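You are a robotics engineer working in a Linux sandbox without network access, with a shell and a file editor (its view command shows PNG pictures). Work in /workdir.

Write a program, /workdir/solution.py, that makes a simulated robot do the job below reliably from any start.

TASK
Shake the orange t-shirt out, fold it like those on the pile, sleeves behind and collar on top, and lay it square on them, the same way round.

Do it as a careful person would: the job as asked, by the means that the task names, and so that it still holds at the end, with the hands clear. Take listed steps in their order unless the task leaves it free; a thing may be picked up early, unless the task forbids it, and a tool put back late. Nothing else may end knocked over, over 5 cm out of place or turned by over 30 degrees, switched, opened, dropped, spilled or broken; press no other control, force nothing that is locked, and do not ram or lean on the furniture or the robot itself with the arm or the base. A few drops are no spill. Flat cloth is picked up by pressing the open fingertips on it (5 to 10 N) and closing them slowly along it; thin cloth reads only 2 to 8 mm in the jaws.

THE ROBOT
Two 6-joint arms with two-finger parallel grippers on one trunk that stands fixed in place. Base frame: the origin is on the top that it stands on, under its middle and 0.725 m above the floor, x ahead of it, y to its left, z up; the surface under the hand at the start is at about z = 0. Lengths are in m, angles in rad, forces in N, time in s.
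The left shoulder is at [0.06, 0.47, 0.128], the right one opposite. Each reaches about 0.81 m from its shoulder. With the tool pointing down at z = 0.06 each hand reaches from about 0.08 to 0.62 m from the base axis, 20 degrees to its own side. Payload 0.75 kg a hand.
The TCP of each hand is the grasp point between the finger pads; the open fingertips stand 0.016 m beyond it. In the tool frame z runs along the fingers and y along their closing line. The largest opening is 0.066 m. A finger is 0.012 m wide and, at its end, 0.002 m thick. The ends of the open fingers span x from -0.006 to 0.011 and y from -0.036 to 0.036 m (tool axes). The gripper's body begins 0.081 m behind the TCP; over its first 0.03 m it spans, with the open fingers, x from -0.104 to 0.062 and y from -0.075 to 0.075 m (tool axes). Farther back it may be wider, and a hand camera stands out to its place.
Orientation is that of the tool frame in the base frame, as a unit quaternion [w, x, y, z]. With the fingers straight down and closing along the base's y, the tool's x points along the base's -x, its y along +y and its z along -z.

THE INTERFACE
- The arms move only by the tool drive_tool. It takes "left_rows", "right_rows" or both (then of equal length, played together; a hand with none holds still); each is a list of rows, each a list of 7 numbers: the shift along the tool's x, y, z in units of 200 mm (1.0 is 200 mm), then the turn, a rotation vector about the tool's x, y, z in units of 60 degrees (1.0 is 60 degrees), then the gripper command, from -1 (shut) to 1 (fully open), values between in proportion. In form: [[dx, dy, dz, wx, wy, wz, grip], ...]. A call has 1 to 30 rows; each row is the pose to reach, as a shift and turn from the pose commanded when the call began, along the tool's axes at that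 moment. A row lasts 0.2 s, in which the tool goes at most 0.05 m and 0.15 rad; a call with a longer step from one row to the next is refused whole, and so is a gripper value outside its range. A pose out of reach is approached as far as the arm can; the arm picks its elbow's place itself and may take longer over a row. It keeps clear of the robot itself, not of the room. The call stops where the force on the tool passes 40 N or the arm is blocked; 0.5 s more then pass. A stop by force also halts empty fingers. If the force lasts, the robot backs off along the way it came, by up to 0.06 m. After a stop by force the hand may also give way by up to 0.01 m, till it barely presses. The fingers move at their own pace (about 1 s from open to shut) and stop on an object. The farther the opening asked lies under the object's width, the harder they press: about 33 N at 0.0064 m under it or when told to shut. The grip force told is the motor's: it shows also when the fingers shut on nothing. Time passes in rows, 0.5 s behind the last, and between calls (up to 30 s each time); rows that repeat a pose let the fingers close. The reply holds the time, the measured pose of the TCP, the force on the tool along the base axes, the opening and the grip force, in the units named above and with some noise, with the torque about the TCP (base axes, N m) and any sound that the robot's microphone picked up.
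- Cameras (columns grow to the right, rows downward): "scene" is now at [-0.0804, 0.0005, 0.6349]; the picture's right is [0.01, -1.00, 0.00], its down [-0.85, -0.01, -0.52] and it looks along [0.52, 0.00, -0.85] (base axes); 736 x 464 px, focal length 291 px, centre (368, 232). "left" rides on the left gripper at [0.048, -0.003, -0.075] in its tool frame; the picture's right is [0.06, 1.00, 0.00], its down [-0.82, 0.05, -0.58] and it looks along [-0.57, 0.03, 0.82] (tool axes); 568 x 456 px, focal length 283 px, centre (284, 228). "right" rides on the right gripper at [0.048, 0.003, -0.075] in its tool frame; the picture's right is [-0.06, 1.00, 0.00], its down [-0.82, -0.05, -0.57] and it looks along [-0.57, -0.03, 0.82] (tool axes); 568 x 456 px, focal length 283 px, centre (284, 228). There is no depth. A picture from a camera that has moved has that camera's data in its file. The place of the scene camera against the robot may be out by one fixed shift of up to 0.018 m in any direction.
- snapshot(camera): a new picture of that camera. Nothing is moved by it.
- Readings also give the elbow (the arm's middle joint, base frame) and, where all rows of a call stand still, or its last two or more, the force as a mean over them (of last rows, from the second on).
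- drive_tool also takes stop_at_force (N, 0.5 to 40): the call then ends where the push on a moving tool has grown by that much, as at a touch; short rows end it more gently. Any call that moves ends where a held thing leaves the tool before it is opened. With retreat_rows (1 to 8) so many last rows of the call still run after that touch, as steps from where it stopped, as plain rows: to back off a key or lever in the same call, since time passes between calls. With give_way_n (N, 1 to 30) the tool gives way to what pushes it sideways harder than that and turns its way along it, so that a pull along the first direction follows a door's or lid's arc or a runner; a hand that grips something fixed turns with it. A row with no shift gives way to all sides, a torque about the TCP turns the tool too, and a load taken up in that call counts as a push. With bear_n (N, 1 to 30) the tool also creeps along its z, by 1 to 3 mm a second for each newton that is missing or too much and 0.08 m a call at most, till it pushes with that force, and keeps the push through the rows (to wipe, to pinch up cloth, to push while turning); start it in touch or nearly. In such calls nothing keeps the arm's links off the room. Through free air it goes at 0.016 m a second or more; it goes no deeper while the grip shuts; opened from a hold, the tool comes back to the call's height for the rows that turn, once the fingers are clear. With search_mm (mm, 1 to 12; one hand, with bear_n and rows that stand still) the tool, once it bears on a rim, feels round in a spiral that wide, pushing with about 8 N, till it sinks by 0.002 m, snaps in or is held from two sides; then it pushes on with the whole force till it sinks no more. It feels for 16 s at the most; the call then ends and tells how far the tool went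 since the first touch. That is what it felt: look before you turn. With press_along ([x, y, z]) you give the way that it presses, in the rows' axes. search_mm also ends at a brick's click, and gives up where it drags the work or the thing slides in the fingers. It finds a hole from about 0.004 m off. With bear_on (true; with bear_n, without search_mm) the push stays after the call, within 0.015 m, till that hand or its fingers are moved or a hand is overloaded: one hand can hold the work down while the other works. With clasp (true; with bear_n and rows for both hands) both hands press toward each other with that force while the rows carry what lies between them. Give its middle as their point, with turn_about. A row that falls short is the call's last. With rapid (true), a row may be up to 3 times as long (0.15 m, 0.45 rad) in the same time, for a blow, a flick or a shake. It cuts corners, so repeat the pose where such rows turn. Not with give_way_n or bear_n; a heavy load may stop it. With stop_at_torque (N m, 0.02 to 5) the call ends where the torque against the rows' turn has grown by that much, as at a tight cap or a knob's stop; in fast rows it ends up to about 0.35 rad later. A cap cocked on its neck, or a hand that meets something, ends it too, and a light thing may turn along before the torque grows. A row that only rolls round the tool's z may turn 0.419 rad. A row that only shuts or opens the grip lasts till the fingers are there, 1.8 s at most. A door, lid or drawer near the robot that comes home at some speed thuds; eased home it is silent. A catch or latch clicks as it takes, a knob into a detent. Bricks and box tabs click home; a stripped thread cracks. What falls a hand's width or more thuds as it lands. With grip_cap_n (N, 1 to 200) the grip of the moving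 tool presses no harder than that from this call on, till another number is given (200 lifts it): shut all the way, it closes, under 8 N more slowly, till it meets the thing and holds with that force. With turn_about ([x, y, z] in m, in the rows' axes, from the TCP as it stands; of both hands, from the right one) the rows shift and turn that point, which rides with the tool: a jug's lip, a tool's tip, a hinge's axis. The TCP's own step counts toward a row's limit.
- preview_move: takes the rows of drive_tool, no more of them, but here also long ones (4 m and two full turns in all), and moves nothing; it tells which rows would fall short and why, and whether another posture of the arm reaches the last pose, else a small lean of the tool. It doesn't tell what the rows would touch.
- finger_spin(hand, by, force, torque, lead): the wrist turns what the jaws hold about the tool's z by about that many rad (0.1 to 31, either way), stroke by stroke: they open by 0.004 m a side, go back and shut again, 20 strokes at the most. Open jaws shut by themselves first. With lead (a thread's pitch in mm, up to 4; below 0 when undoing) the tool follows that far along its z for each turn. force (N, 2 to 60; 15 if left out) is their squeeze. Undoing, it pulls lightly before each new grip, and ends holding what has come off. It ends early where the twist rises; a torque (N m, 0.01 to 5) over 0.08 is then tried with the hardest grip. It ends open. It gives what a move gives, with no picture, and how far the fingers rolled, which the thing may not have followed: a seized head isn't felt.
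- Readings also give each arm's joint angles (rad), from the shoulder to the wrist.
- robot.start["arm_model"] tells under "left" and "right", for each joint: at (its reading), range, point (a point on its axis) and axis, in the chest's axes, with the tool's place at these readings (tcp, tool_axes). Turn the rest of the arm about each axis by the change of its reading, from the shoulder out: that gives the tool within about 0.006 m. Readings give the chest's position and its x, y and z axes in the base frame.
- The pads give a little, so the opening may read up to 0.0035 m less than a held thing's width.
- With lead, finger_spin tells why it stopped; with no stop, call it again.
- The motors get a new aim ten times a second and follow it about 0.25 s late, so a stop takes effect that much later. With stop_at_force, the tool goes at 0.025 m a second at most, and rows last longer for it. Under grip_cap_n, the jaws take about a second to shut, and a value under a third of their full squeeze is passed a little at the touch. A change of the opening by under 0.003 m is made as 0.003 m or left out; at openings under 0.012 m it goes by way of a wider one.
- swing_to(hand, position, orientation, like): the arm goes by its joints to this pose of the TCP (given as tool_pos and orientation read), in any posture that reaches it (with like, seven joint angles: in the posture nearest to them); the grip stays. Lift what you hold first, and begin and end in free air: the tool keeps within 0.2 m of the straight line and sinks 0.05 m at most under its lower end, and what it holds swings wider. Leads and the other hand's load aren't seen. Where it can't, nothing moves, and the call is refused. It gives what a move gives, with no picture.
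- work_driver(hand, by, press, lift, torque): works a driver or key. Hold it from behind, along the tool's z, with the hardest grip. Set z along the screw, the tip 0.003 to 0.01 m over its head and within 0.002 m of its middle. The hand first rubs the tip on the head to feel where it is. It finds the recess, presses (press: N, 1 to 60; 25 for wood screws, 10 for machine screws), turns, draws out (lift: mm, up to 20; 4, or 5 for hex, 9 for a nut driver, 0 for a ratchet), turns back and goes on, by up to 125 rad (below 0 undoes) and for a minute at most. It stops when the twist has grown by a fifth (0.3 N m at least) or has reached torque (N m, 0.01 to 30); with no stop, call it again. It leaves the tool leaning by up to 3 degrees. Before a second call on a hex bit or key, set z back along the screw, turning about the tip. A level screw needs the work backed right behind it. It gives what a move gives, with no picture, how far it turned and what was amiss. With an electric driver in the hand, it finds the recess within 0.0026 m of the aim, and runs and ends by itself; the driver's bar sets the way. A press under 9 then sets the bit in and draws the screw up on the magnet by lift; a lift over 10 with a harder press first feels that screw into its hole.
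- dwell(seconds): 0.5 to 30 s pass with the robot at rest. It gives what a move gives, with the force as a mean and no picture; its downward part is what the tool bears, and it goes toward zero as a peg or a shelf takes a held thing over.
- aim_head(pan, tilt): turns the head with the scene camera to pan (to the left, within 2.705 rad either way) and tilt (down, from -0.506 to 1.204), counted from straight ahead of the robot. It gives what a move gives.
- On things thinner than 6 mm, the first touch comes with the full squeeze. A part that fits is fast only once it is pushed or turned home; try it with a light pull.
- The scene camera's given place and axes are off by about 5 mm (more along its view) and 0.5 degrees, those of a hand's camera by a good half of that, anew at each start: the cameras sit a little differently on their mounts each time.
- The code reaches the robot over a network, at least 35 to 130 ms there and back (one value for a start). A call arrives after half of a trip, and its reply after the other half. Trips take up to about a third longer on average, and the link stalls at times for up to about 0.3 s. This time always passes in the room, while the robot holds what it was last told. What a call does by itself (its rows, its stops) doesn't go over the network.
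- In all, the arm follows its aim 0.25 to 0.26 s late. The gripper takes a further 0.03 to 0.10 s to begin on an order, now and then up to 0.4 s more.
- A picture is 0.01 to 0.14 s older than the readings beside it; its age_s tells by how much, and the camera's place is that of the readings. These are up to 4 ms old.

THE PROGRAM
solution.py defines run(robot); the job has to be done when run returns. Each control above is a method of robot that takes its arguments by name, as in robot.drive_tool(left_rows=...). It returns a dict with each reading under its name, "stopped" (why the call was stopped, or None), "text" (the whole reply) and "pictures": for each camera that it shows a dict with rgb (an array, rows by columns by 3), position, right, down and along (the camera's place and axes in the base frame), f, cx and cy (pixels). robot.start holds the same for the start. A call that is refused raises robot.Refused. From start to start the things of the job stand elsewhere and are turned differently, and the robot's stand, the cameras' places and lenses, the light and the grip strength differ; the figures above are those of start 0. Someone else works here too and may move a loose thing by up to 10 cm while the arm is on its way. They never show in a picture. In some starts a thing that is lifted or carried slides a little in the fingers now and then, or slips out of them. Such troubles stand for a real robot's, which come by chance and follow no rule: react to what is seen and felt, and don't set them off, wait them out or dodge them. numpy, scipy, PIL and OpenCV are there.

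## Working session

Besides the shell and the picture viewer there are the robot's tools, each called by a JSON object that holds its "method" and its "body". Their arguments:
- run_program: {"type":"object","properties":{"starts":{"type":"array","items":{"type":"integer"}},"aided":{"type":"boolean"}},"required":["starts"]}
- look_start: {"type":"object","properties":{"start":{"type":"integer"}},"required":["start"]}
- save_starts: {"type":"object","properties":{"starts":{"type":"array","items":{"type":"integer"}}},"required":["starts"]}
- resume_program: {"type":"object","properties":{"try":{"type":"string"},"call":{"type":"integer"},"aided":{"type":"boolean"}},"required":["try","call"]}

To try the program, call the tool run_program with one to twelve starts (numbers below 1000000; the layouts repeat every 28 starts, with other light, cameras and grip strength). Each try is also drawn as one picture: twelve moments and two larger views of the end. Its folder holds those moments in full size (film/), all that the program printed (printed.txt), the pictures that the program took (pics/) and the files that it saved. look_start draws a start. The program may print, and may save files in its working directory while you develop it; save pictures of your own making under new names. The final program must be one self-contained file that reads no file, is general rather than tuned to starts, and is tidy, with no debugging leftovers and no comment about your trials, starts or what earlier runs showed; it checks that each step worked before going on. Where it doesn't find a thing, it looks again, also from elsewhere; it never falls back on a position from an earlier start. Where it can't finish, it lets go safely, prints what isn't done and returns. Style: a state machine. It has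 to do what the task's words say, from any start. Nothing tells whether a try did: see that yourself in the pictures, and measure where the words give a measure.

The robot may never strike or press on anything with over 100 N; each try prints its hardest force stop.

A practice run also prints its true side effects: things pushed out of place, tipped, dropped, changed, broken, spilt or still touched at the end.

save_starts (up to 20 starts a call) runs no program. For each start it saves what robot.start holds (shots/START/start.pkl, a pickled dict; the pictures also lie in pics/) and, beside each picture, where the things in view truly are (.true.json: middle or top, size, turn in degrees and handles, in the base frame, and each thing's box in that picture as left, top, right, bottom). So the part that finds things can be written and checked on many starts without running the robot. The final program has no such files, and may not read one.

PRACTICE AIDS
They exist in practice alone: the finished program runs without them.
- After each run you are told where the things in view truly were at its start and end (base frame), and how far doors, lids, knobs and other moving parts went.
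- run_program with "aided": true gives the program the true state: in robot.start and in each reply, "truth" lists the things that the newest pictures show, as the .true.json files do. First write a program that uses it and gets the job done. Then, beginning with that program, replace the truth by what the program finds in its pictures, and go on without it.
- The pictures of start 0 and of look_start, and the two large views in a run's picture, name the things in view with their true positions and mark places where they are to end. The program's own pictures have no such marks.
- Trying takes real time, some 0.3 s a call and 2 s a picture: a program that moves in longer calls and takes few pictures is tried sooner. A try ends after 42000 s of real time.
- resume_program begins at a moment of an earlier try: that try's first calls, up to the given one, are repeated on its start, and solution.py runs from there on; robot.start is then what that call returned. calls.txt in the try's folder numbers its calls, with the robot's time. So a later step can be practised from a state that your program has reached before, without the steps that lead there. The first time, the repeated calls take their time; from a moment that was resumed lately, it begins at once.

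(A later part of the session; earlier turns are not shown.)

View /workdir/dev/o.png

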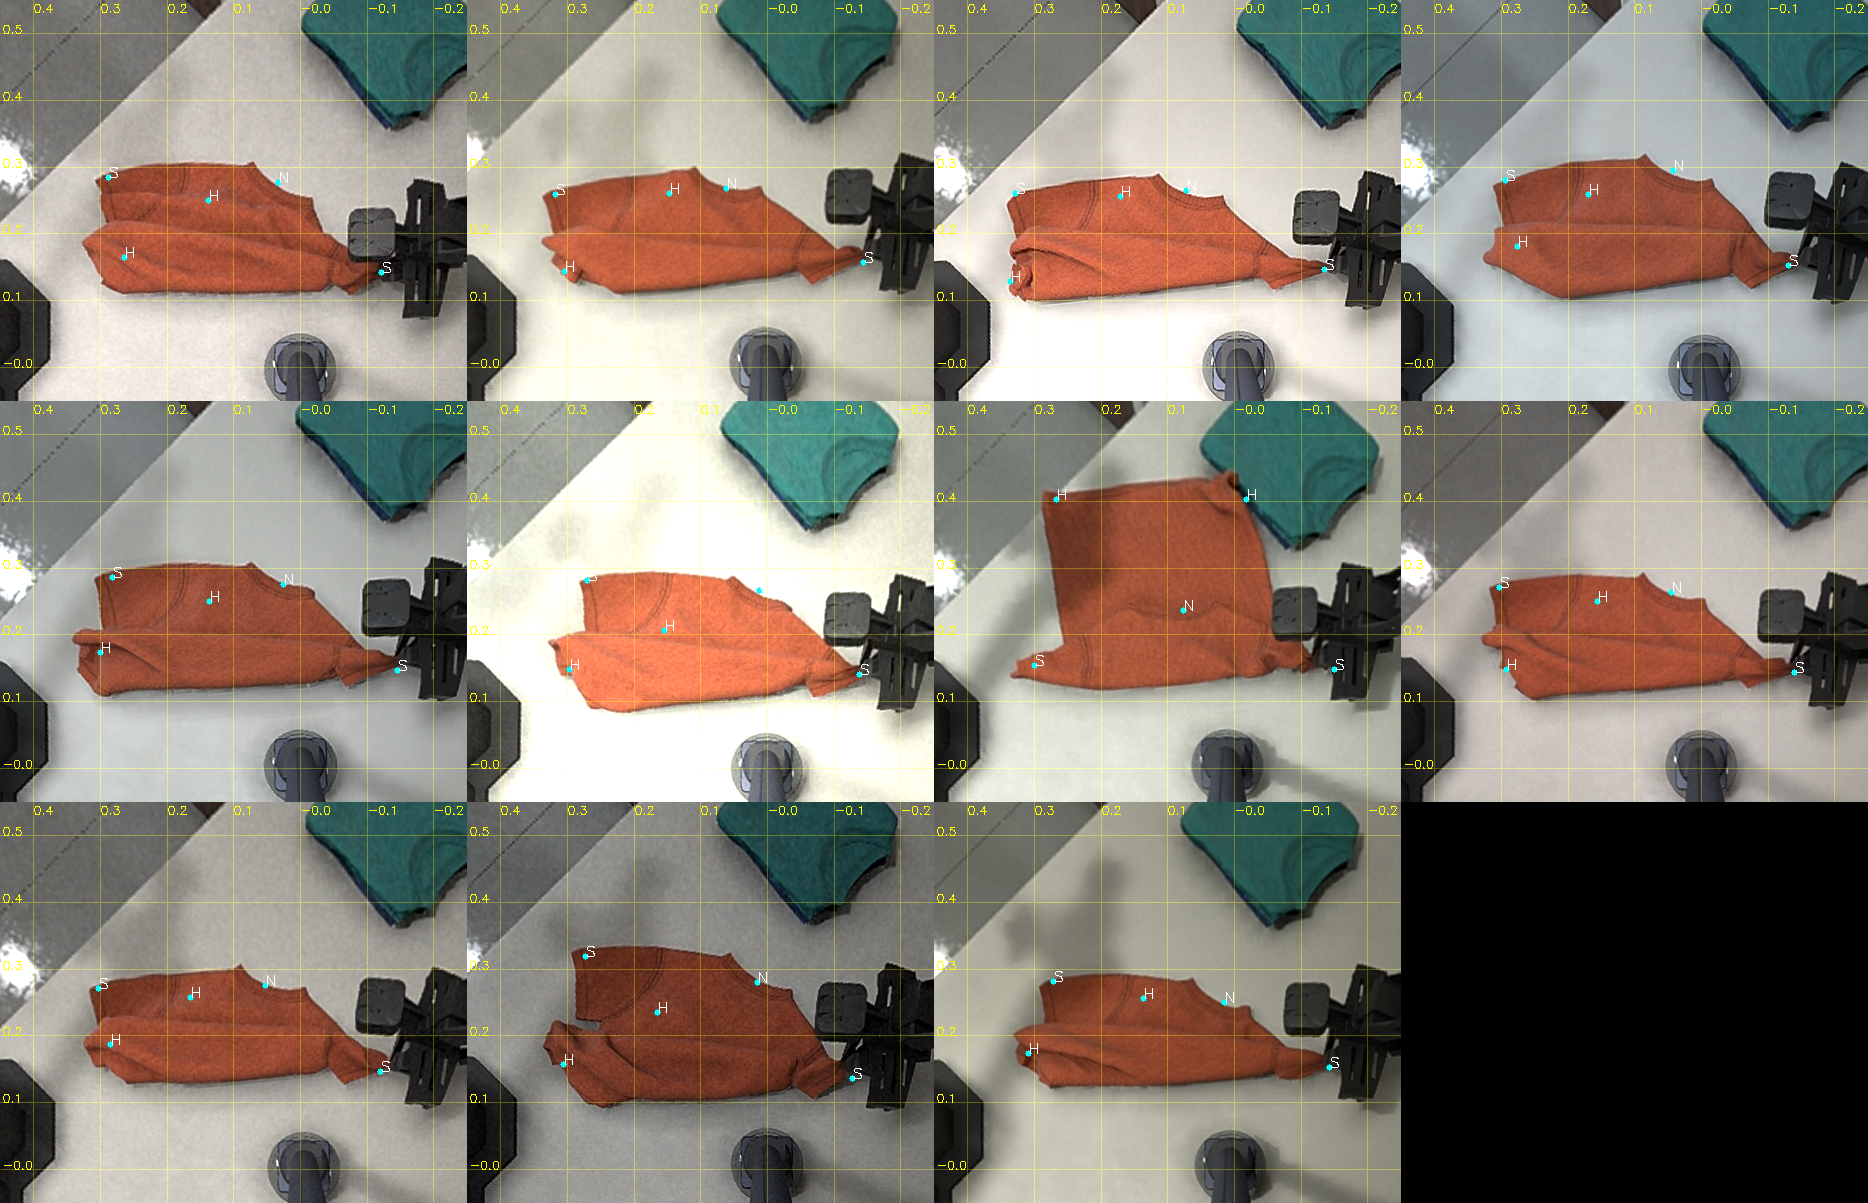

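```bash
cd /workdir; ls; ls dev runs; wc -l dev/*.py; cat dev/lib.py
```

```text
dev
pics
runs
shots
solution.py
start0
dev:
base0.py
dry.py
e1.py
e2.py
e3.py
e4.py
e5.py
fake.py
harness.py
ids.py
kin.py
lib.py
mont.py
o.png
sheet.py
sheet0.png
sheet1.png
t1.py
t2.py
t3.py
t4.py
util.py

runs:
002_start1
004_start0
005_start0
005_start1
005_start12
005_start4
006_start0
006_start1
006_start10
006_start11
006_start2
006_start3
006_start4
006_start5
006_start6
006_start7
006_start8
006_start9
007_start0
007_start1
007_start2
007_start3
008_start0
008_start1
008_start10
008_start11
008_start2
008_start3
008_start4
008_start5
008_start6
008_start7
008_start8
008_start9
   95 dev/base0.py
    9 dev/dry.py
   17 dev/e1.py
   32 dev/e2.py
   58 dev/e3.py
   35 dev/e4.py
   81 dev/e5.py
   58 dev/fake.py
   26 dev/harness.py
    4 dev/ids.py
   24 dev/kin.py
  239 dev/lib.py
   16 dev/mont.py
   14 dev/sheet.py
   16 dev/t1.py
   12 dev/t2.py
   14 dev/t3.py
   15 dev/t4.py
   31 dev/util.py
  796 total
import math
from collections import namedtuple

import cv2
import numpy as np
from scipy.spatial.transform import Rotation

HANDS = ('left', 'right')
OTHER = {'left': 'right', 'right': 'left'}
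SIDE = {'left': 1.0, 'right': -1.0}
SHOULDER = {'left': np.array([0.06, 0.47, 0.128]), 'right': np.array([0.06, -0.47, 0.128])}
WRIST_TO_TCP = 0.2
WRIST_REACH = 0.58
TIP = 0.016
FULL_OPENING = 0.066
DOWN = Rotation.from_matrix(np.diag([-1.0, 1.0, -1.0]))
UP = np.array([0.0, 0.0, 1.0])


class Trouble(Exception):
    """A step did not work; the state machine lets go and looks again."""


def unit(v):
    return np.asarray(v, float) / max(np.linalg.norm(v), 1e-9)


def direction(angle):
    return np.array([math.cos(angle), math.sin(angle)])


def bearing(v):
    return math.atan2(v[1], v[0])


def wrap(angle, period=2 * math.pi):
    return (angle + period / 2) % period - period / 2


def at(xy, z):
    return np.array([xy[0], xy[1], z], float)


# ---------------------------------------------------------------- arms

class Pose(namedtuple('Pose', 'p heading lean')):
    """TCP place, heading of the hand (across its closing line) and lean of the fingers."""

    def rotation(self):
        return (Rotation.from_rotvec([self.lean[1], -self.lean[0], 0.0])
                * Rotation.from_euler('z', self.heading) * DOWN)

    def wrist(self):
        return self.p - WRIST_TO_TCP * self.rotation().apply(UP)

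    def moved(self, shift):
        return Pose(self.p + shift, self.heading, self.lean)

    def blend(self, other, t):
        return Pose(*(a + t * (b - a) for a, b in zip(self, other)))

    @staticmethod
    def of(p, rotation, near):
        z = rotation.apply(UP)
        lean = unit(z[:2]) * math.acos(np.clip(-z[2], -1, 1))
        twist = Rotation.from_rotvec([lean[1], -lean[0], 0.0]).inv() * rotation * DOWN.inv()
        return Pose(np.array(p, float), near + wrap(twist.as_rotvec()[2] - near), lean)


def outward(hand, p):
    return bearing(np.asarray(p)[:2] - SHOULDER[hand][:2])


def pose_for(hand, p, heading=None, level=False, least=0.0):
    """The most upright pose that reaches p; with level, both fingertips are equally high."""
    p = np.asarray(p, float)
    radial = outward(hand, p)
    heading = radial if heading is None else radial + wrap(heading - radial, math.pi)
    way = direction(heading if level else radial)
    poses = [Pose(p, heading, way * t) for t in np.arange(least, 1.6, 0.03)]
    spans = [np.linalg.norm(q.wrist() - SHOULDER[hand]) for q in poses]
    return next((q for q, s in zip(poses, spans) if s <= WRIST_REACH), poses[int(np.argmin(spans))])


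def grip_value(opening):
    return float(np.clip(2 * opening / FULL_OPENING - 1, -1, 1))


class Arms:
    """Moves the hands through absolute poses by keeping track of the commanded ones."""

    def __init__(self, robot):
        self.robot = robot
        self.reading = dict(robot.start)
        self.pose = {h: self.measured(h) for h in HANDS}
        self.opening = {h: FULL_OPENING if self.width(h) > 0.03 else 0.0 for h in HANDS}

    def measured(self, hand):
        w, x, y, z = self.reading[hand + '_orientation']
        p = self.reading[hand + '_tool_pos']
        return Pose.of(p, Rotation.from_quat([x, y, z, w]), outward(hand, p))

    def width(self, hand):
        return self.reading[hand + '_width']

    def call(self, rows, **options):
        """One drive_tool call; rows maps a hand to its (pose, opening) list."""
        arguments = {}
        for hand, path in rows.items():
            origin, back = self.pose[hand].p, self.pose[hand].rotation().inv()
            arguments[hand + '_rows'] = [
                [*map(float, back.apply(q.p - origin) / 0.2),
                 *map(float, (back * q.rotation()).as_rotvec() / (math.pi / 3)), grip_value(opening)]
                for q, opening in path]
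        reply = self.robot.drive_tool(**arguments, **options)
        self.reading.update(reply)
        for hand, path in rows.items():
            self.pose[hand], self.opening[hand] = path[-1]
            now = self.measured(hand)
            if reply['stopped']:
                self.pose[hand] = now
            elif 'bear_n' in options:
                self.pose[hand] = now.moved(-0.004 * UP)
            elif np.linalg.norm(now.p - self.pose[hand].p) > 0.025:
                self.pose[hand] = now
        return reply['stopped']

    def move(self, speed=0.24, opening=None, **routes):
        """Takes each named hand through its poses; both pass their n-th pose together."""
        routes = {h: list(r) if isinstance(r, list) else [r] for h, r in routes.items()}
        count = max(map(len, routes.values()))
        routes = {h: r + r[-1:] * (count - len(r)) for h, r in routes.items()}
        opening = {h: (opening or {}).get(h, self.opening[h]) for h in routes}
        step = 0.2 * speed
        turn = min(0.42, max(0.14, 3.3 * step))
        rapid = step > 0.049
        if not rapid:
            turn = 0.14
        rows, last = {h: [] for h in routes}, dict(self.pose)
        for k in range(count):
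            n = max(max(np.linalg.norm(r[k].p - last[h].p) / step,
                        (abs(r[k].heading - last[h].heading) + np.linalg.norm(r[k].lean - last[h].lean)) / turn)
                    for h, r in routes.items())
            n = max(1, math.ceil(n))
            for h, r in routes.items():
                rows[h] += [(last[h].blend(r[k], (i + 1) / n), opening[h]) for i in range(n)]
                last[h] = r[k]
        total = len(next(iter(rows.values())))
        for i in range(0, total, 30):
            stop = self.call({h: r[i:i + 30] for h, r in rows.items()}, **({'rapid': True} if rapid else {}))
            if stop:
                raise Trouble(stop)

    def set_jaws(self, opening, *hands):
        for _ in range(3):
            if not self.call({h: [(self.pose[h], opening)] for h in hands}):
                break

    def shake(self, hands, stroke, times):
        rows = {}
        for h in hands:
            rest = self.pose[h]
            rows[h] = [(q, 0.0) for q in [rest.moved(stroke), rest] * times + [rest]]
        stop = self.call(rows, rapid=True)
        if stop:
            raise Trouble(stop)

    def pinch(self, hand, force=6.0):
        """Presses the open fingertips on the cloth under them and closes them slowly."""
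        pose, opening = self.pose[hand], self.opening[hand]
        down = [float(v) for v in pose.rotation().inv().apply(-UP)]
        steps = [opening] * 5 + list(np.linspace(opening, 0, 5)[1:])
        if self.call({hand: [(pose, o) for o in steps]}, bear_n=force, press_along=down):
            self.set_jaws(0.0, hand)


# ---------------------------------------------------------------- pictures

MAP_STEP = 0.002
MAP_X = (-0.25, 0.8)
MAP_Y = (-0.6, 0.6)


def project(picture, points):
    d = np.asarray(points, float) - picture['position']
    depth = np.maximum(d @ picture['along'], 1e-6)
    return np.stack([picture['cx'] - 0.5 + picture['f'] * (d @ picture['right']) / depth,
                     picture['cy'] - 0.5 + picture['f'] * (d @ picture['down']) / depth], -1)


def sample(image, picture, points):
    uv = np.clip(project(picture, points), -1e4, 1e4).astype(np.float32)
    return cv2.remap(image, uv[..., 0], uv[..., 1], cv2.INTER_LINEAR)


def map_points(z):
    xs, ys = np.arange(*MAP_X, MAP_STEP), np.arange(*MAP_Y, MAP_STEP)
    return np.stack(np.broadcast_arrays(xs[:, None], ys[None, :], z), -1)


def cell_to_xy(rows, columns):
    return np.stack([MAP_X[0] + MAP_STEP * np.asarray(rows), MAP_Y[0] + MAP_STEP * np.asarray(columns)], -1)


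class View:
    """A picture with its colours balanced on the table top."""

    def __init__(self, picture):
        self.picture = picture
        rgb = picture['rgb'].astype(np.float32)
        near = sample(rgb, picture, map_points(0.0)[150:330:4, 170:430:4]).reshape(-1, 3)
        grey = near[(near.max(1) < 1.45 * near.min(1))]
        grey = grey[grey.sum(1) > np.median(grey.sum(1))] if len(grey) > 20 else np.full((1, 3), 140.0)
        self.rgb = rgb / np.median(grey, 0).astype(np.float32)
        r, g, b = cv2.split(cv2.GaussianBlur(self.rgb, (0, 0), 0.6))
        self.orange = (r - g) / (r + g + b + 0.12)
        self.teal = (np.maximum(g, b) - r) / (r + g + b + 0.12)

    def cloth_mask(self, z=0.004):
        mask = (sample(self.orange, self.picture, map_points(z)) > 0.11).astype(np.uint8)
        mask = cv2.morphologyEx(mask, cv2.MORPH_OPEN, np.ones((2, 2), np.uint8))
        _, labels, stats, _ = cv2.connectedComponentsWithStats(mask)
        keep = stats[:, cv2.CC_STAT_AREA] > 120
        keep[0] = False
        return keep[labels].astype(np.uint8)

    def cloth_points(self, z=0.004):
        return cell_to_xy(*np.nonzero(self.cloth_mask(z)))

    def hanging_length(self, p):
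        """How far the cloth hangs below the point p; 0 if nothing hangs there."""
        zs = np.arange(min(p[2] - 0.06, 0.42), -0.02, -0.005)
        across = np.arange(-0.08, 0.08, 0.004)
        sheet = np.stack(np.broadcast_arrays(p[0], p[1] + across[None, :], zs[:, None]), -1)
        filled = (sample(self.orange, self.picture, sheet) > 0.11).any(1)
        if not filled[:8].any():
            return 0.0
        gaps = np.nonzero(~filled & (np.arange(len(zs)) > np.argmax(filled)))[0]
        return p[2] - (zs[gaps[0]] if len(gaps) else 0.0)
```

```bash
cd /workdir/dev; cat harness.py; cat e5.py; cat util.py; cat t4.py; cat t3.py
```

```text
import pickle as _pk, time as _t
_LOG=open('log.txt','w')
def log(*a):
    print(*[np.round(x,3) if isinstance(x,(np.ndarray,float,np.floating)) else x for x in a],file=_LOG); _LOG.flush()
class Spy:
    def __init__(s,robot):
        s.r=robot; s.start=robot.start; s.Refused=robot.Refused; s.n=0; s.rec=[]; s.truth=robot.start.get('truth'); s.arms=None; s.t0=_t.time(); s.k=0
    def shirt(s):
        T=[x for x in (s.truth or []) if 'orange' in x['name']]
        return T[0] if T else None
    def __getattr__(s,name):
        def f(**kw):
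            cmd={h:(q.p.copy(),q.rotation().as_quat()) for h,q in s.arms.pose.items()} if s.arms else None
            rep=getattr(s.r,name)(**kw); s.n+=1
            if rep.get('truth'): s.truth=rep['truth']
            s.rec.append((name,kw,cmd,{k:v for k,v in rep.items() if k not in('pictures','text')}))
            _pk.dump(s.rec,open('rec.pkl','wb'))
            if name=='snapshot':
                s.k+=1; T=s.shirt()
                log(f'  #{s.n} snap',kw['camera'],*([T['own_corners'],T['neck'],T['lies_open']] if T else []))
            elif name=='drive_tool':
                hs=[h for h in HANDS if h+'_rows' in kw]
                log(f'  #{s.n} t={rep["clock"]} ({_t.time()-s.t0:.0f}s) n={len(kw[hs[0]+"_rows"])}',*[k for k in kw if 'rows' not in k and k!='press_along'],*[f'| {h[0]} {np.round(rep[h+"_tool_pos"],3).tolist()} F{rep[h+"_force"]} w{rep[h+"_width"]}' for h in hs],rep['stopped'] or '')
            return rep
        return f

def run(robot):
    sid=start_id(robot); robot=Spy(robot); A=Arms(robot); robot.arms=A
    try: body(robot,A,sid)
    except Trouble as e: log('TROUBLE',e); robot.snapshot(camera='scene')
def body(robot,A,sid):
    def look(): return View(robot.snapshot(camera='scene')['pictures']['scene'])
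    def park(h): return pose_for(h,[0.24,SIDE[h]*0.36,0.24])
    OPEN=[0.04,0.055][sid%2]; FORCE=[5,8][sid//2%2]
    def take(h,xy,heading=None,z=0.0):
        q=pose_for(h,at(xy,z+TIP+0.008),heading,level=True)
        A.move(speed=0.5,opening={h:OPEN},**{h:pose_for(h,at(xy,z+0.08),q.heading,level=True,least=np.linalg.norm(q.lean))})
        A.move(speed=0.2,**{h:q})
        A.pinch(h,FORCE)
        log('PINCH',h,xy,A.width(h),'lean',np.linalg.norm(q.lean))
    def tip(v,origin,way):
        P=v.cloth_points(); s=(P-origin)@way; t=P[np.argmax(s)]
        return P[np.linalg.norm(P-t,axis=1)<0.03].mean(0)
    def lay(h,H):
        s=SIDE[h]
        v=look(); L=v.hanging_length(A.measured(h).p); log('LENGTH',L)
        if L==0: raise Trouble('nothing hangs')
        zend=max(0.06,L-0.22)
        A.move(**{h:[pose_for(h,[0.22,-s*0.06,min(H,L+0.03)]),pose_for(h,[0.22,s*0.27,zend])]})
        v=look()
        return tip(v,np.zeros(2),np.array([0,-s])),L
    A.reading.update(robot.aim_head(pan=0.1,tilt=1.08))
    v=look(); P=v.cloth_points(0.04); c=P.mean(0)
    A.move(speed=0.55,opening={'left':0.042},left=pose_for('left',at(c,0.13)),right=park('right'))
    A.move(left=pose_for('left',at(c,0.056))); A.set_jaws(0,'left'); log('HEAP',A.width('left'))
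    A.move(speed=0.45,left=[pose_for('left',at(c,0.22)),pose_for('left',[0.22,-0.04,0.42])])
    A.shake(['left'],-0.12*UP,2)
    t,L=lay('left',0.42)
    take('right',t)
    A.set_jaws(0.05,'left')
    A.move(speed=0.45,left=[A.pose['left'].moved(0.1*UP),park('left')],right=[A.pose['right'].moved(0.1*UP),pose_for('right',[0.22,0.04,0.58])])
    A.shake(['right'],-0.12*UP,2)
    t,L=lay('right',0.58)
    take('left',t)
    def both(l,r,z,least=0.0): 
        hd=bearing(np.subtract(r,l))
        return dict(left=pose_for('left',at(l,z),hd,least=least),right=pose_for('right',at(r,z),hd,least=least))
    def route(*poses): return {h:[q[h] for q in poses] for h in HANDS}
    w=0.225
    A.move(speed=0.4,**both([0.26,0.08+w],[0.26,0.08-w],0.40,0.6))
    look()
    if sid%3==0:
        rows={h:[(A.pose[h].moved([0,SIDE[h]*0.004*i,0]),0.0) for i in range(1,13)] for h in HANDS}
        A.call(rows,stop_at_force=4)
    else:
        for i in range(sid%3+1):
            A.move(**{h:A.pose[h].moved([0,SIDE[h]*0.01,0]) for h in HANDS})
    D=np.linalg.norm(A.pose['left'].p-A.pose['right'].p); log('DIAG',D)
    look()
    A.shake(HANDS,-0.12*UP,2)
    look()
    e=direction(math.radians(98)); a=np.array([0.44,-0.1]); a2=np.array([0.17,-0.13])
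    A.move(**route(both(a+e*D,a,0.36,0.6),both(a2+e*D+[0.05,-0.03],a2,0.13,0.4),both([0.17,0.3],[0.14,-0.13],0.04,0.3)))
    look()
    A.set_jaws(0.05,'left')
    A.move(speed=0.45,left=[A.pose['left'].moved(0.1*UP),park('left')])
    v=look()
    t=tip(v,np.zeros(2),direction(0.1))
    T=robot.shirt(); C=np.array(T['own_corners']); ka=int(np.argmin(np.linalg.norm(C-A.pose['right'].p,axis=1)))
    log('APEX',t,'held',ka,C)
    if ka>1: return
    kc=2+int(np.argmax(np.linalg.norm(C[2:,:2]-[0.17,0.3],axis=1)))
    log('APEXERR',np.linalg.norm(t-C[kc,:2]))
    take('left',t,heading=-math.pi/2+0.3)
    span=0.33
    A.move(speed=0.3,**route({h:A.pose[h].moved(0.1*UP) for h in HANDS},dict(left=pose_for('left',[0.28,0.17,0.52],-math.pi/2),right=pose_for('right',[0.28,0.17-span,0.45],math.pi/2,least=0.6))))
    look()
    A.shake(HANDS,-0.12*UP,3)
    look()
    ax=direction(math.radians(70)); n=direction(math.radians(-20)); cen=np.array([0.22,0.0])
    def side(off,zl,zr,out=0.0): return dict(left=pose_for('left',at(cen+ax*0.15+n*(off-out),zl),-1.92,least=0.3),right=pose_for('right',at(cen+ax*(0.15-span)+n*off,zr),1.22,least=0.3))
    A.move(**route(side(0.22,0.46,0.38),side(0.0,0.24,0.17,0.0),side(-0.12,0.03,0.03,0.08)))
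    look()
    A.set_jaws(0.04,*HANDS)
    A.move(speed=0.45,**route({h:A.pose[h].moved(0.1*UP) for h in HANDS},{h:park(h) for h in HANDS}))
    look(); robot.snapshot(camera='left')
import pickle, json, cv2, numpy as np
def loadpic(path):
    im=cv2.cvtColor(cv2.imread(path),cv2.COLOR_BGR2RGB)
    j=json.load(open(path[:-4]+'.json'))
    p={k:(np.array(v) if isinstance(v,list) else v) for k,v in j.items()}
    p['rgb']=im
    return p
def proj(p,X):
    d=np.asarray(X,float)-p['position']
    z=d@p['along']
    return np.stack([p['cx']+p['f']*(d@p['right'])/z,p['cy']+p['f']*(d@p['down'])/z],-1),z
def unproj(p,uv,z=0):
    uv=np.asarray(uv,float)
    r=((uv[...,0:1]-p['cx'])*p['right']+(uv[...,1:2]-p['cy'])*p['down'])/p['f']+p['along']
    return p['position']+r*((z-p['position'][2])/r[...,2:3])
def top(p,z=0,x=(-0.3,0.8),y=(-0.7,0.7),res=0.002,grid=True):
    xs=np.arange(x[1],x[0],-res); ys=np.arange(y[1],y[0],-res)
    X=np.stack(np.broadcast_arrays(xs[:,None],ys[None,:],z),-1)
    uv,d=proj(p,X); uv[d<=0]=-10
    im=cv2.remap(p['rgb'],uv[...,0].astype('f4')-.5,uv[...,1].astype('f4')-.5,cv2.INTER_CUBIC)
    im=cv2.cvtColor(im,cv2.COLOR_RGB2BGR)
    if grid:
        o=im.copy()
        for g in np.arange(-1,1.01,0.1):
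            r=int(round((x[1]-g)/res)); c=int(round((y[1]-g)/res))
            cv2.line(o,(0,r),(im.shape[1],r),(0,255,255),1); cv2.line(o,(c,0),(c,im.shape[0]),(0,255,255),1)
        im=cv2.addWeighted(im,.8,o,.2,0)
        for g in np.arange(-1,1.01,0.1):
            r=int(round((x[1]-g)/res)); c=int(round((y[1]-g)/res))
            cv2.putText(im,f'{g:.1f}',(2,r),0,.4,(0,255,255),1); cv2.putText(im,f'{g:.1f}',(c,12),0,.4,(0,255,255),1)
    return im
from util import *
import glob
rows=[]
for s in [0,2,5,6,10]:
    p=loadpic(f'../runs/008_start{s}/pics/002_scene.png')
    rec=pickle.load(open(f'../runs/008_start{s}/rec.pkl','rb'))
    T=[t for r in rec for t in r[3].get('truth',[]) if 'teal' in t['name']][0]
    a=top(p,0.0,(-0.08,0.08),(-0.08,0.08),0.0005,False); cv2.circle(a,(160,160),104,(0,255,255),1)
    b=top(p,0.0,(-0.1,0.22),(0.31,0.63),0.001,False); cv2.circle(b,(160,160),97,(0,255,255),1)
    c=top(p,0.0,(-0.1,0.22),(-0.63,-0.31),0.001,False); cv2.circle(c,(160,160),97,(0,255,255),1)
    x,y,_=T['centre']; d=top(p,0.04,(x-.16,x+.16),(y-.16,y+.16),0.001,False)
    yaw=np.radians(T['yaw']); e=np.array([np.cos(yaw),np.sin(yaw)]); n=np.array([-e[1],e[0]])
    cv2.polylines(d,[np.array([160-(i*.0945*e+j*.1145*n)[::-1]/.001 for i,j in((1,1),(1,-1),(-1,-1),(-1,1))]).astype('i4')],True,(0,255,255),1)
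    rows.append(np.vstack([np.clip(q*1.5,0,255).astype('u1') for q in (a,b,c,d)]))
cv2.imwrite('o.png',np.hstack(rows))
from util import *
import glob,sys
ims=[]
for s in [0,1,2,3,4,5,6,8,9,10,11]:
    fs=sorted(glob.glob(f'../runs/008_start{s}/pics/*_scene.png'))
    rec=pickle.load(open(f'../runs/008_start{s}/rec.pkl','rb'))
    T=[r[3]['truth'] for r in rec if r[0]=='snapshot'][-1][0]
    im=top(loadpic(fs[-1]),0.005,(-0.05,0.55),(-0.25,0.45),0.0015)
    im=np.clip(im*1.4,0,255).astype('u1')
    for k,c in enumerate(T['own_corners']+[T['neck']]):
        q=(int((0.45-c[1])/.0015),int((.55-c[0])/.0015)); cv2.circle(im,q,3,(255,255,0),-1); cv2.putText(im,'HHSSN'[k],q,0,.5,(255,255,255),1)
    ims.append(im)
ims.append(ims[0]*0)
cv2.imwrite('o.png',np.vstack([np.hstack(ims[i:i+4]) for i in (0,4,8)]))
```

```bash
cd /workdir/dev; sed -i 's/np.clip(q\*1.5,0,255)/np.clip(q[:320,:320]*1.5,0,255)/' t4.py; python3 t4.py; cp o.png o1.png; python3 t3.py; cp o.png o2.png; cat ../runs/008_start0/calls.txt | cut -c1-150; cat ../runs/008_start0/log.txt | cut -c1-220
```

```text
1 1.1 s aim_head
2 1.2 s snapshot
3 2.6 s drive_tool
4 3.6 s drive_tool
5 9.2 s drive_tool
6 11.1 s drive_tool
7 13.2 s drive_tool
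8 13.3 s snapshot
9 16.1 s drive_tool
10 16.2 s snapshot
11 17.9 s drive_tool
12 18.9 s drive_tool
13 27.2 s drive_tool
14 29.0 s drive_tool
15 31.3 s drive_tool
16 33.7 s drive_tool
17 33.8 s snapshot
18 37.4 s drive_tool
19 37.5 s snapshot
20 39.1 s drive_tool
21 40.0 s drive_tool
22 43.8 s drive_tool
23 45.8 s drive_tool
24 45.9 s snapshot
25 47.1 s drive_tool
26 47.2 s snapshot
27 48.9 s drive_tool
28 49.0 s snapshot
29 52.4 s drive_tool
30 52.5 s snapshot
31 54.3 s drive_tool
32 56.3 s drive_tool
33 56.3 s snapshot
  #2 snap scene [[0.174, 0.148, 0.002], [0.219, 0.11, 0.002], [0.197, 0.145, 0.023], [0.129, 0.094, 0.001]] [0.184, 0.062, 0.003] 0.21
  #3 t=2.6 (7s) n=4 rapid | l [0.149, 0.131, 0.128] F[-2.3, 7.3, -2.8] w0.0421 | r [0.242, -0.361, 0.241] F[6.7, 4.1, 5.1] w0.066 
  #4 t=3.6 (25s) n=2 | l [0.151, 0.124, 0.059] F[-0.3, -1.0, 3.3] w0.0421 
  #5 t=9.2 (325s) n=1 | l [0.151, 0.124, 0.057] F[-0.3, -0.4, 2.3] w0.0039 
HEAP 0.004
  #6 t=11.1 (399s) n=6 rapid | l [0.217, -0.04, 0.412] F[-3.0, 9.7, -7.6] w0.0039 
  #7 t=13.2 (449s) n=5 rapid | l [0.22, -0.041, 0.414] F[-3.0, 11.3, -11.1] w0.0039 
  #8 snap scene [[0.187, -0.025, 0.113], [0.261, -0.046, 0.147], [0.246, -0.109, 0.21], [0.202, -0.092, 0.125]] [0.219, -0.141, 0.263] 0.13
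LENGTH 0.395
  #9 t=16.1 (527s) n=11 | l [0.221, 0.267, 0.175] F[2.9, -6.1, 1.5] w0.0039 
  #10 snap scene [[0.188, 0.147, 0.004], [0.224, 0.148, 0.001], [0.247, 0.148, 0.001], [0.199, 0.078, 0.001]] [0.212, 0.151, 0.039] 0.19
  #11 t=17.9 (609s) n=5 rapid | r [0.185, 0.086, 0.07] F[-3.5, -17.9, -2.3] w0.04 
  #12 t=18.9 (650s) n=2 | r [0.186, 0.088, 0.017] F[-4.6, -16.1, 1.6] w0.04 
  #13 t=27.2 (1007s) n=9 bear_n | r [0.186, 0.094, 0.016] F[-0.7, -0.5, 8.8] w0.0037 
PINCH right [0.184 0.093] 0.004 lean 0.03
  #14 t=29.0 (1083s) n=1 | l [0.221, 0.27, 0.174] F[-0.3, 2.0, -1.1] w0.0504 
  #15 t=31.3 (1164s) n=8 rapid | l [0.239, 0.358, 0.241] F[3.3, -3.6, 3.5] w0.0504 | r [0.222, 0.051, 0.561] F[-3.9, -5.0, -8.4] w0.0037 
  #16 t=33.7 (1239s) n=5 rapid | r [0.22, 0.044, 0.571] F[-4.2, -12.3, -14.7] w0.0037 
  #17 snap scene [[0.299, 0.066, 0.292], [0.183, 0.035, 0.121], [0.215, 0.067, 0.141], [0.225, 0.063, 0.561]] [0.294, 0.059, 0.373] 0.11
LENGTH 0.556
  #18 t=37.4 (1356s) n=15 | r [0.222, -0.266, 0.336] F[4.3, 6.6, 7.0] w0.0037 
  #19 snap scene [[0.232, -0.284, 0.007], [0.187, -0.101, 0.002], [0.221, -0.061, 0.003], [0.212, -0.277, 0.311]] [0.264, -0.266, 0.085] 0.2
  #20 t=39.1 (1415s) n=5 rapid | l [0.162, -0.042, 0.074] F[-3.7, 11.6, -2.1] w0.0403 
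  #21 t=40.0 (1448s) n=2 | l [0.164, -0.048, 0.023] F[0.2, -1.7, 3.2] w0.0403 
  #22 t=43.8 (1589s) n=9 bear_n | l [0.163, -0.05, 0.02] F[-1.3, 8.4, 5.2] w0.0037 
PINCH left [ 0.161 -0.048] 0.004 lean 0.0
  #23 t=45.8 (1643s) n=7 rapid | l [0.261, 0.304, 0.393] F[-0.6, 0.0, -4.8] w0.0035 | r [0.261, -0.147, 0.394] F[-3.8, -6.4, -9.0] w0.0037 
  #24 snap scene [[0.262, 0.097, 0.172], [0.277, 0.272, 0.319], [0.309, 0.256, 0.144], [0.269, -0.147, 0.37]] [0.286, 0.003, 0.193] 0.18
  #25 t=47.1 (1679s) n=12 stop_at_force | l [0.261, 0.308, 0.394] F[-0.4, 1.5, -4.2] w0.0035 | r [0.261, -0.147, 0.395] F[-0.7, -1.2, -0.4] w0.0037 stopped in row 3 (right hand): the force on the tool changed by as much 
DIAG 0.454
  #26 snap scene [[0.244, 0.099, 0.174], [0.276, 0.274, 0.32], [0.292, 0.259, 0.144], [0.269, -0.147, 0.371]] [0.28, 0.005, 0.194] 0.16
  #27 t=48.9 (1733s) n=5 rapid | l [0.262, 0.305, 0.391] F[-4.7, -0.4, -7.4] w0.0035 | r [0.261, -0.147, 0.395] F[-3.1, -7.1, -8.6] w0.0037 
  #28 snap scene [[0.24, 0.096, 0.169], [0.276, 0.271, 0.317], [0.292, 0.257, 0.141], [0.27, -0.148, 0.371]] [0.283, 0.002, 0.192] 0.17
  #29 t=52.4 (1828s) n=14 | l [0.172, 0.297, 0.045] F[-1.3, -2.5, 3.7] w0.0035 | r [0.146, -0.125, 0.047] F[2.1, 1.8, 3.8] w0.0037 
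  #30 snap scene [[0.249, 0.138, 0.002], [0.164, 0.264, 0.004], [0.284, 0.287, 0.001], [0.142, -0.122, 0.02]] [0.276, 0.032, 0.002] 0.43
  #31 t=54.3 (1880s) n=1 | l [0.173, 0.298, 0.043] F[2.0, -0.2, -2.0] w0.0506 
  #32 t=56.3 (1921s) n=7 rapid | l [0.238, 0.358, 0.237] F[-3.7, 1.7, -4.3] w0.0506 
  #33 snap scene [[0.249, 0.138, 0.002], [0.164, 0.264, 0.005], [0.284, 0.287, 0.001], [0.142, -0.123, 0.018]] [0.276, 0.032, 0.002] 0.43
APEX [0.293 0.223] held 3 [[ 0.249  0.138  0.002]
 [ 0.164  0.264  0.005]
 [ 0.284  0.287  0.001]
 [ 0.142 -0.123  0.018]]
```

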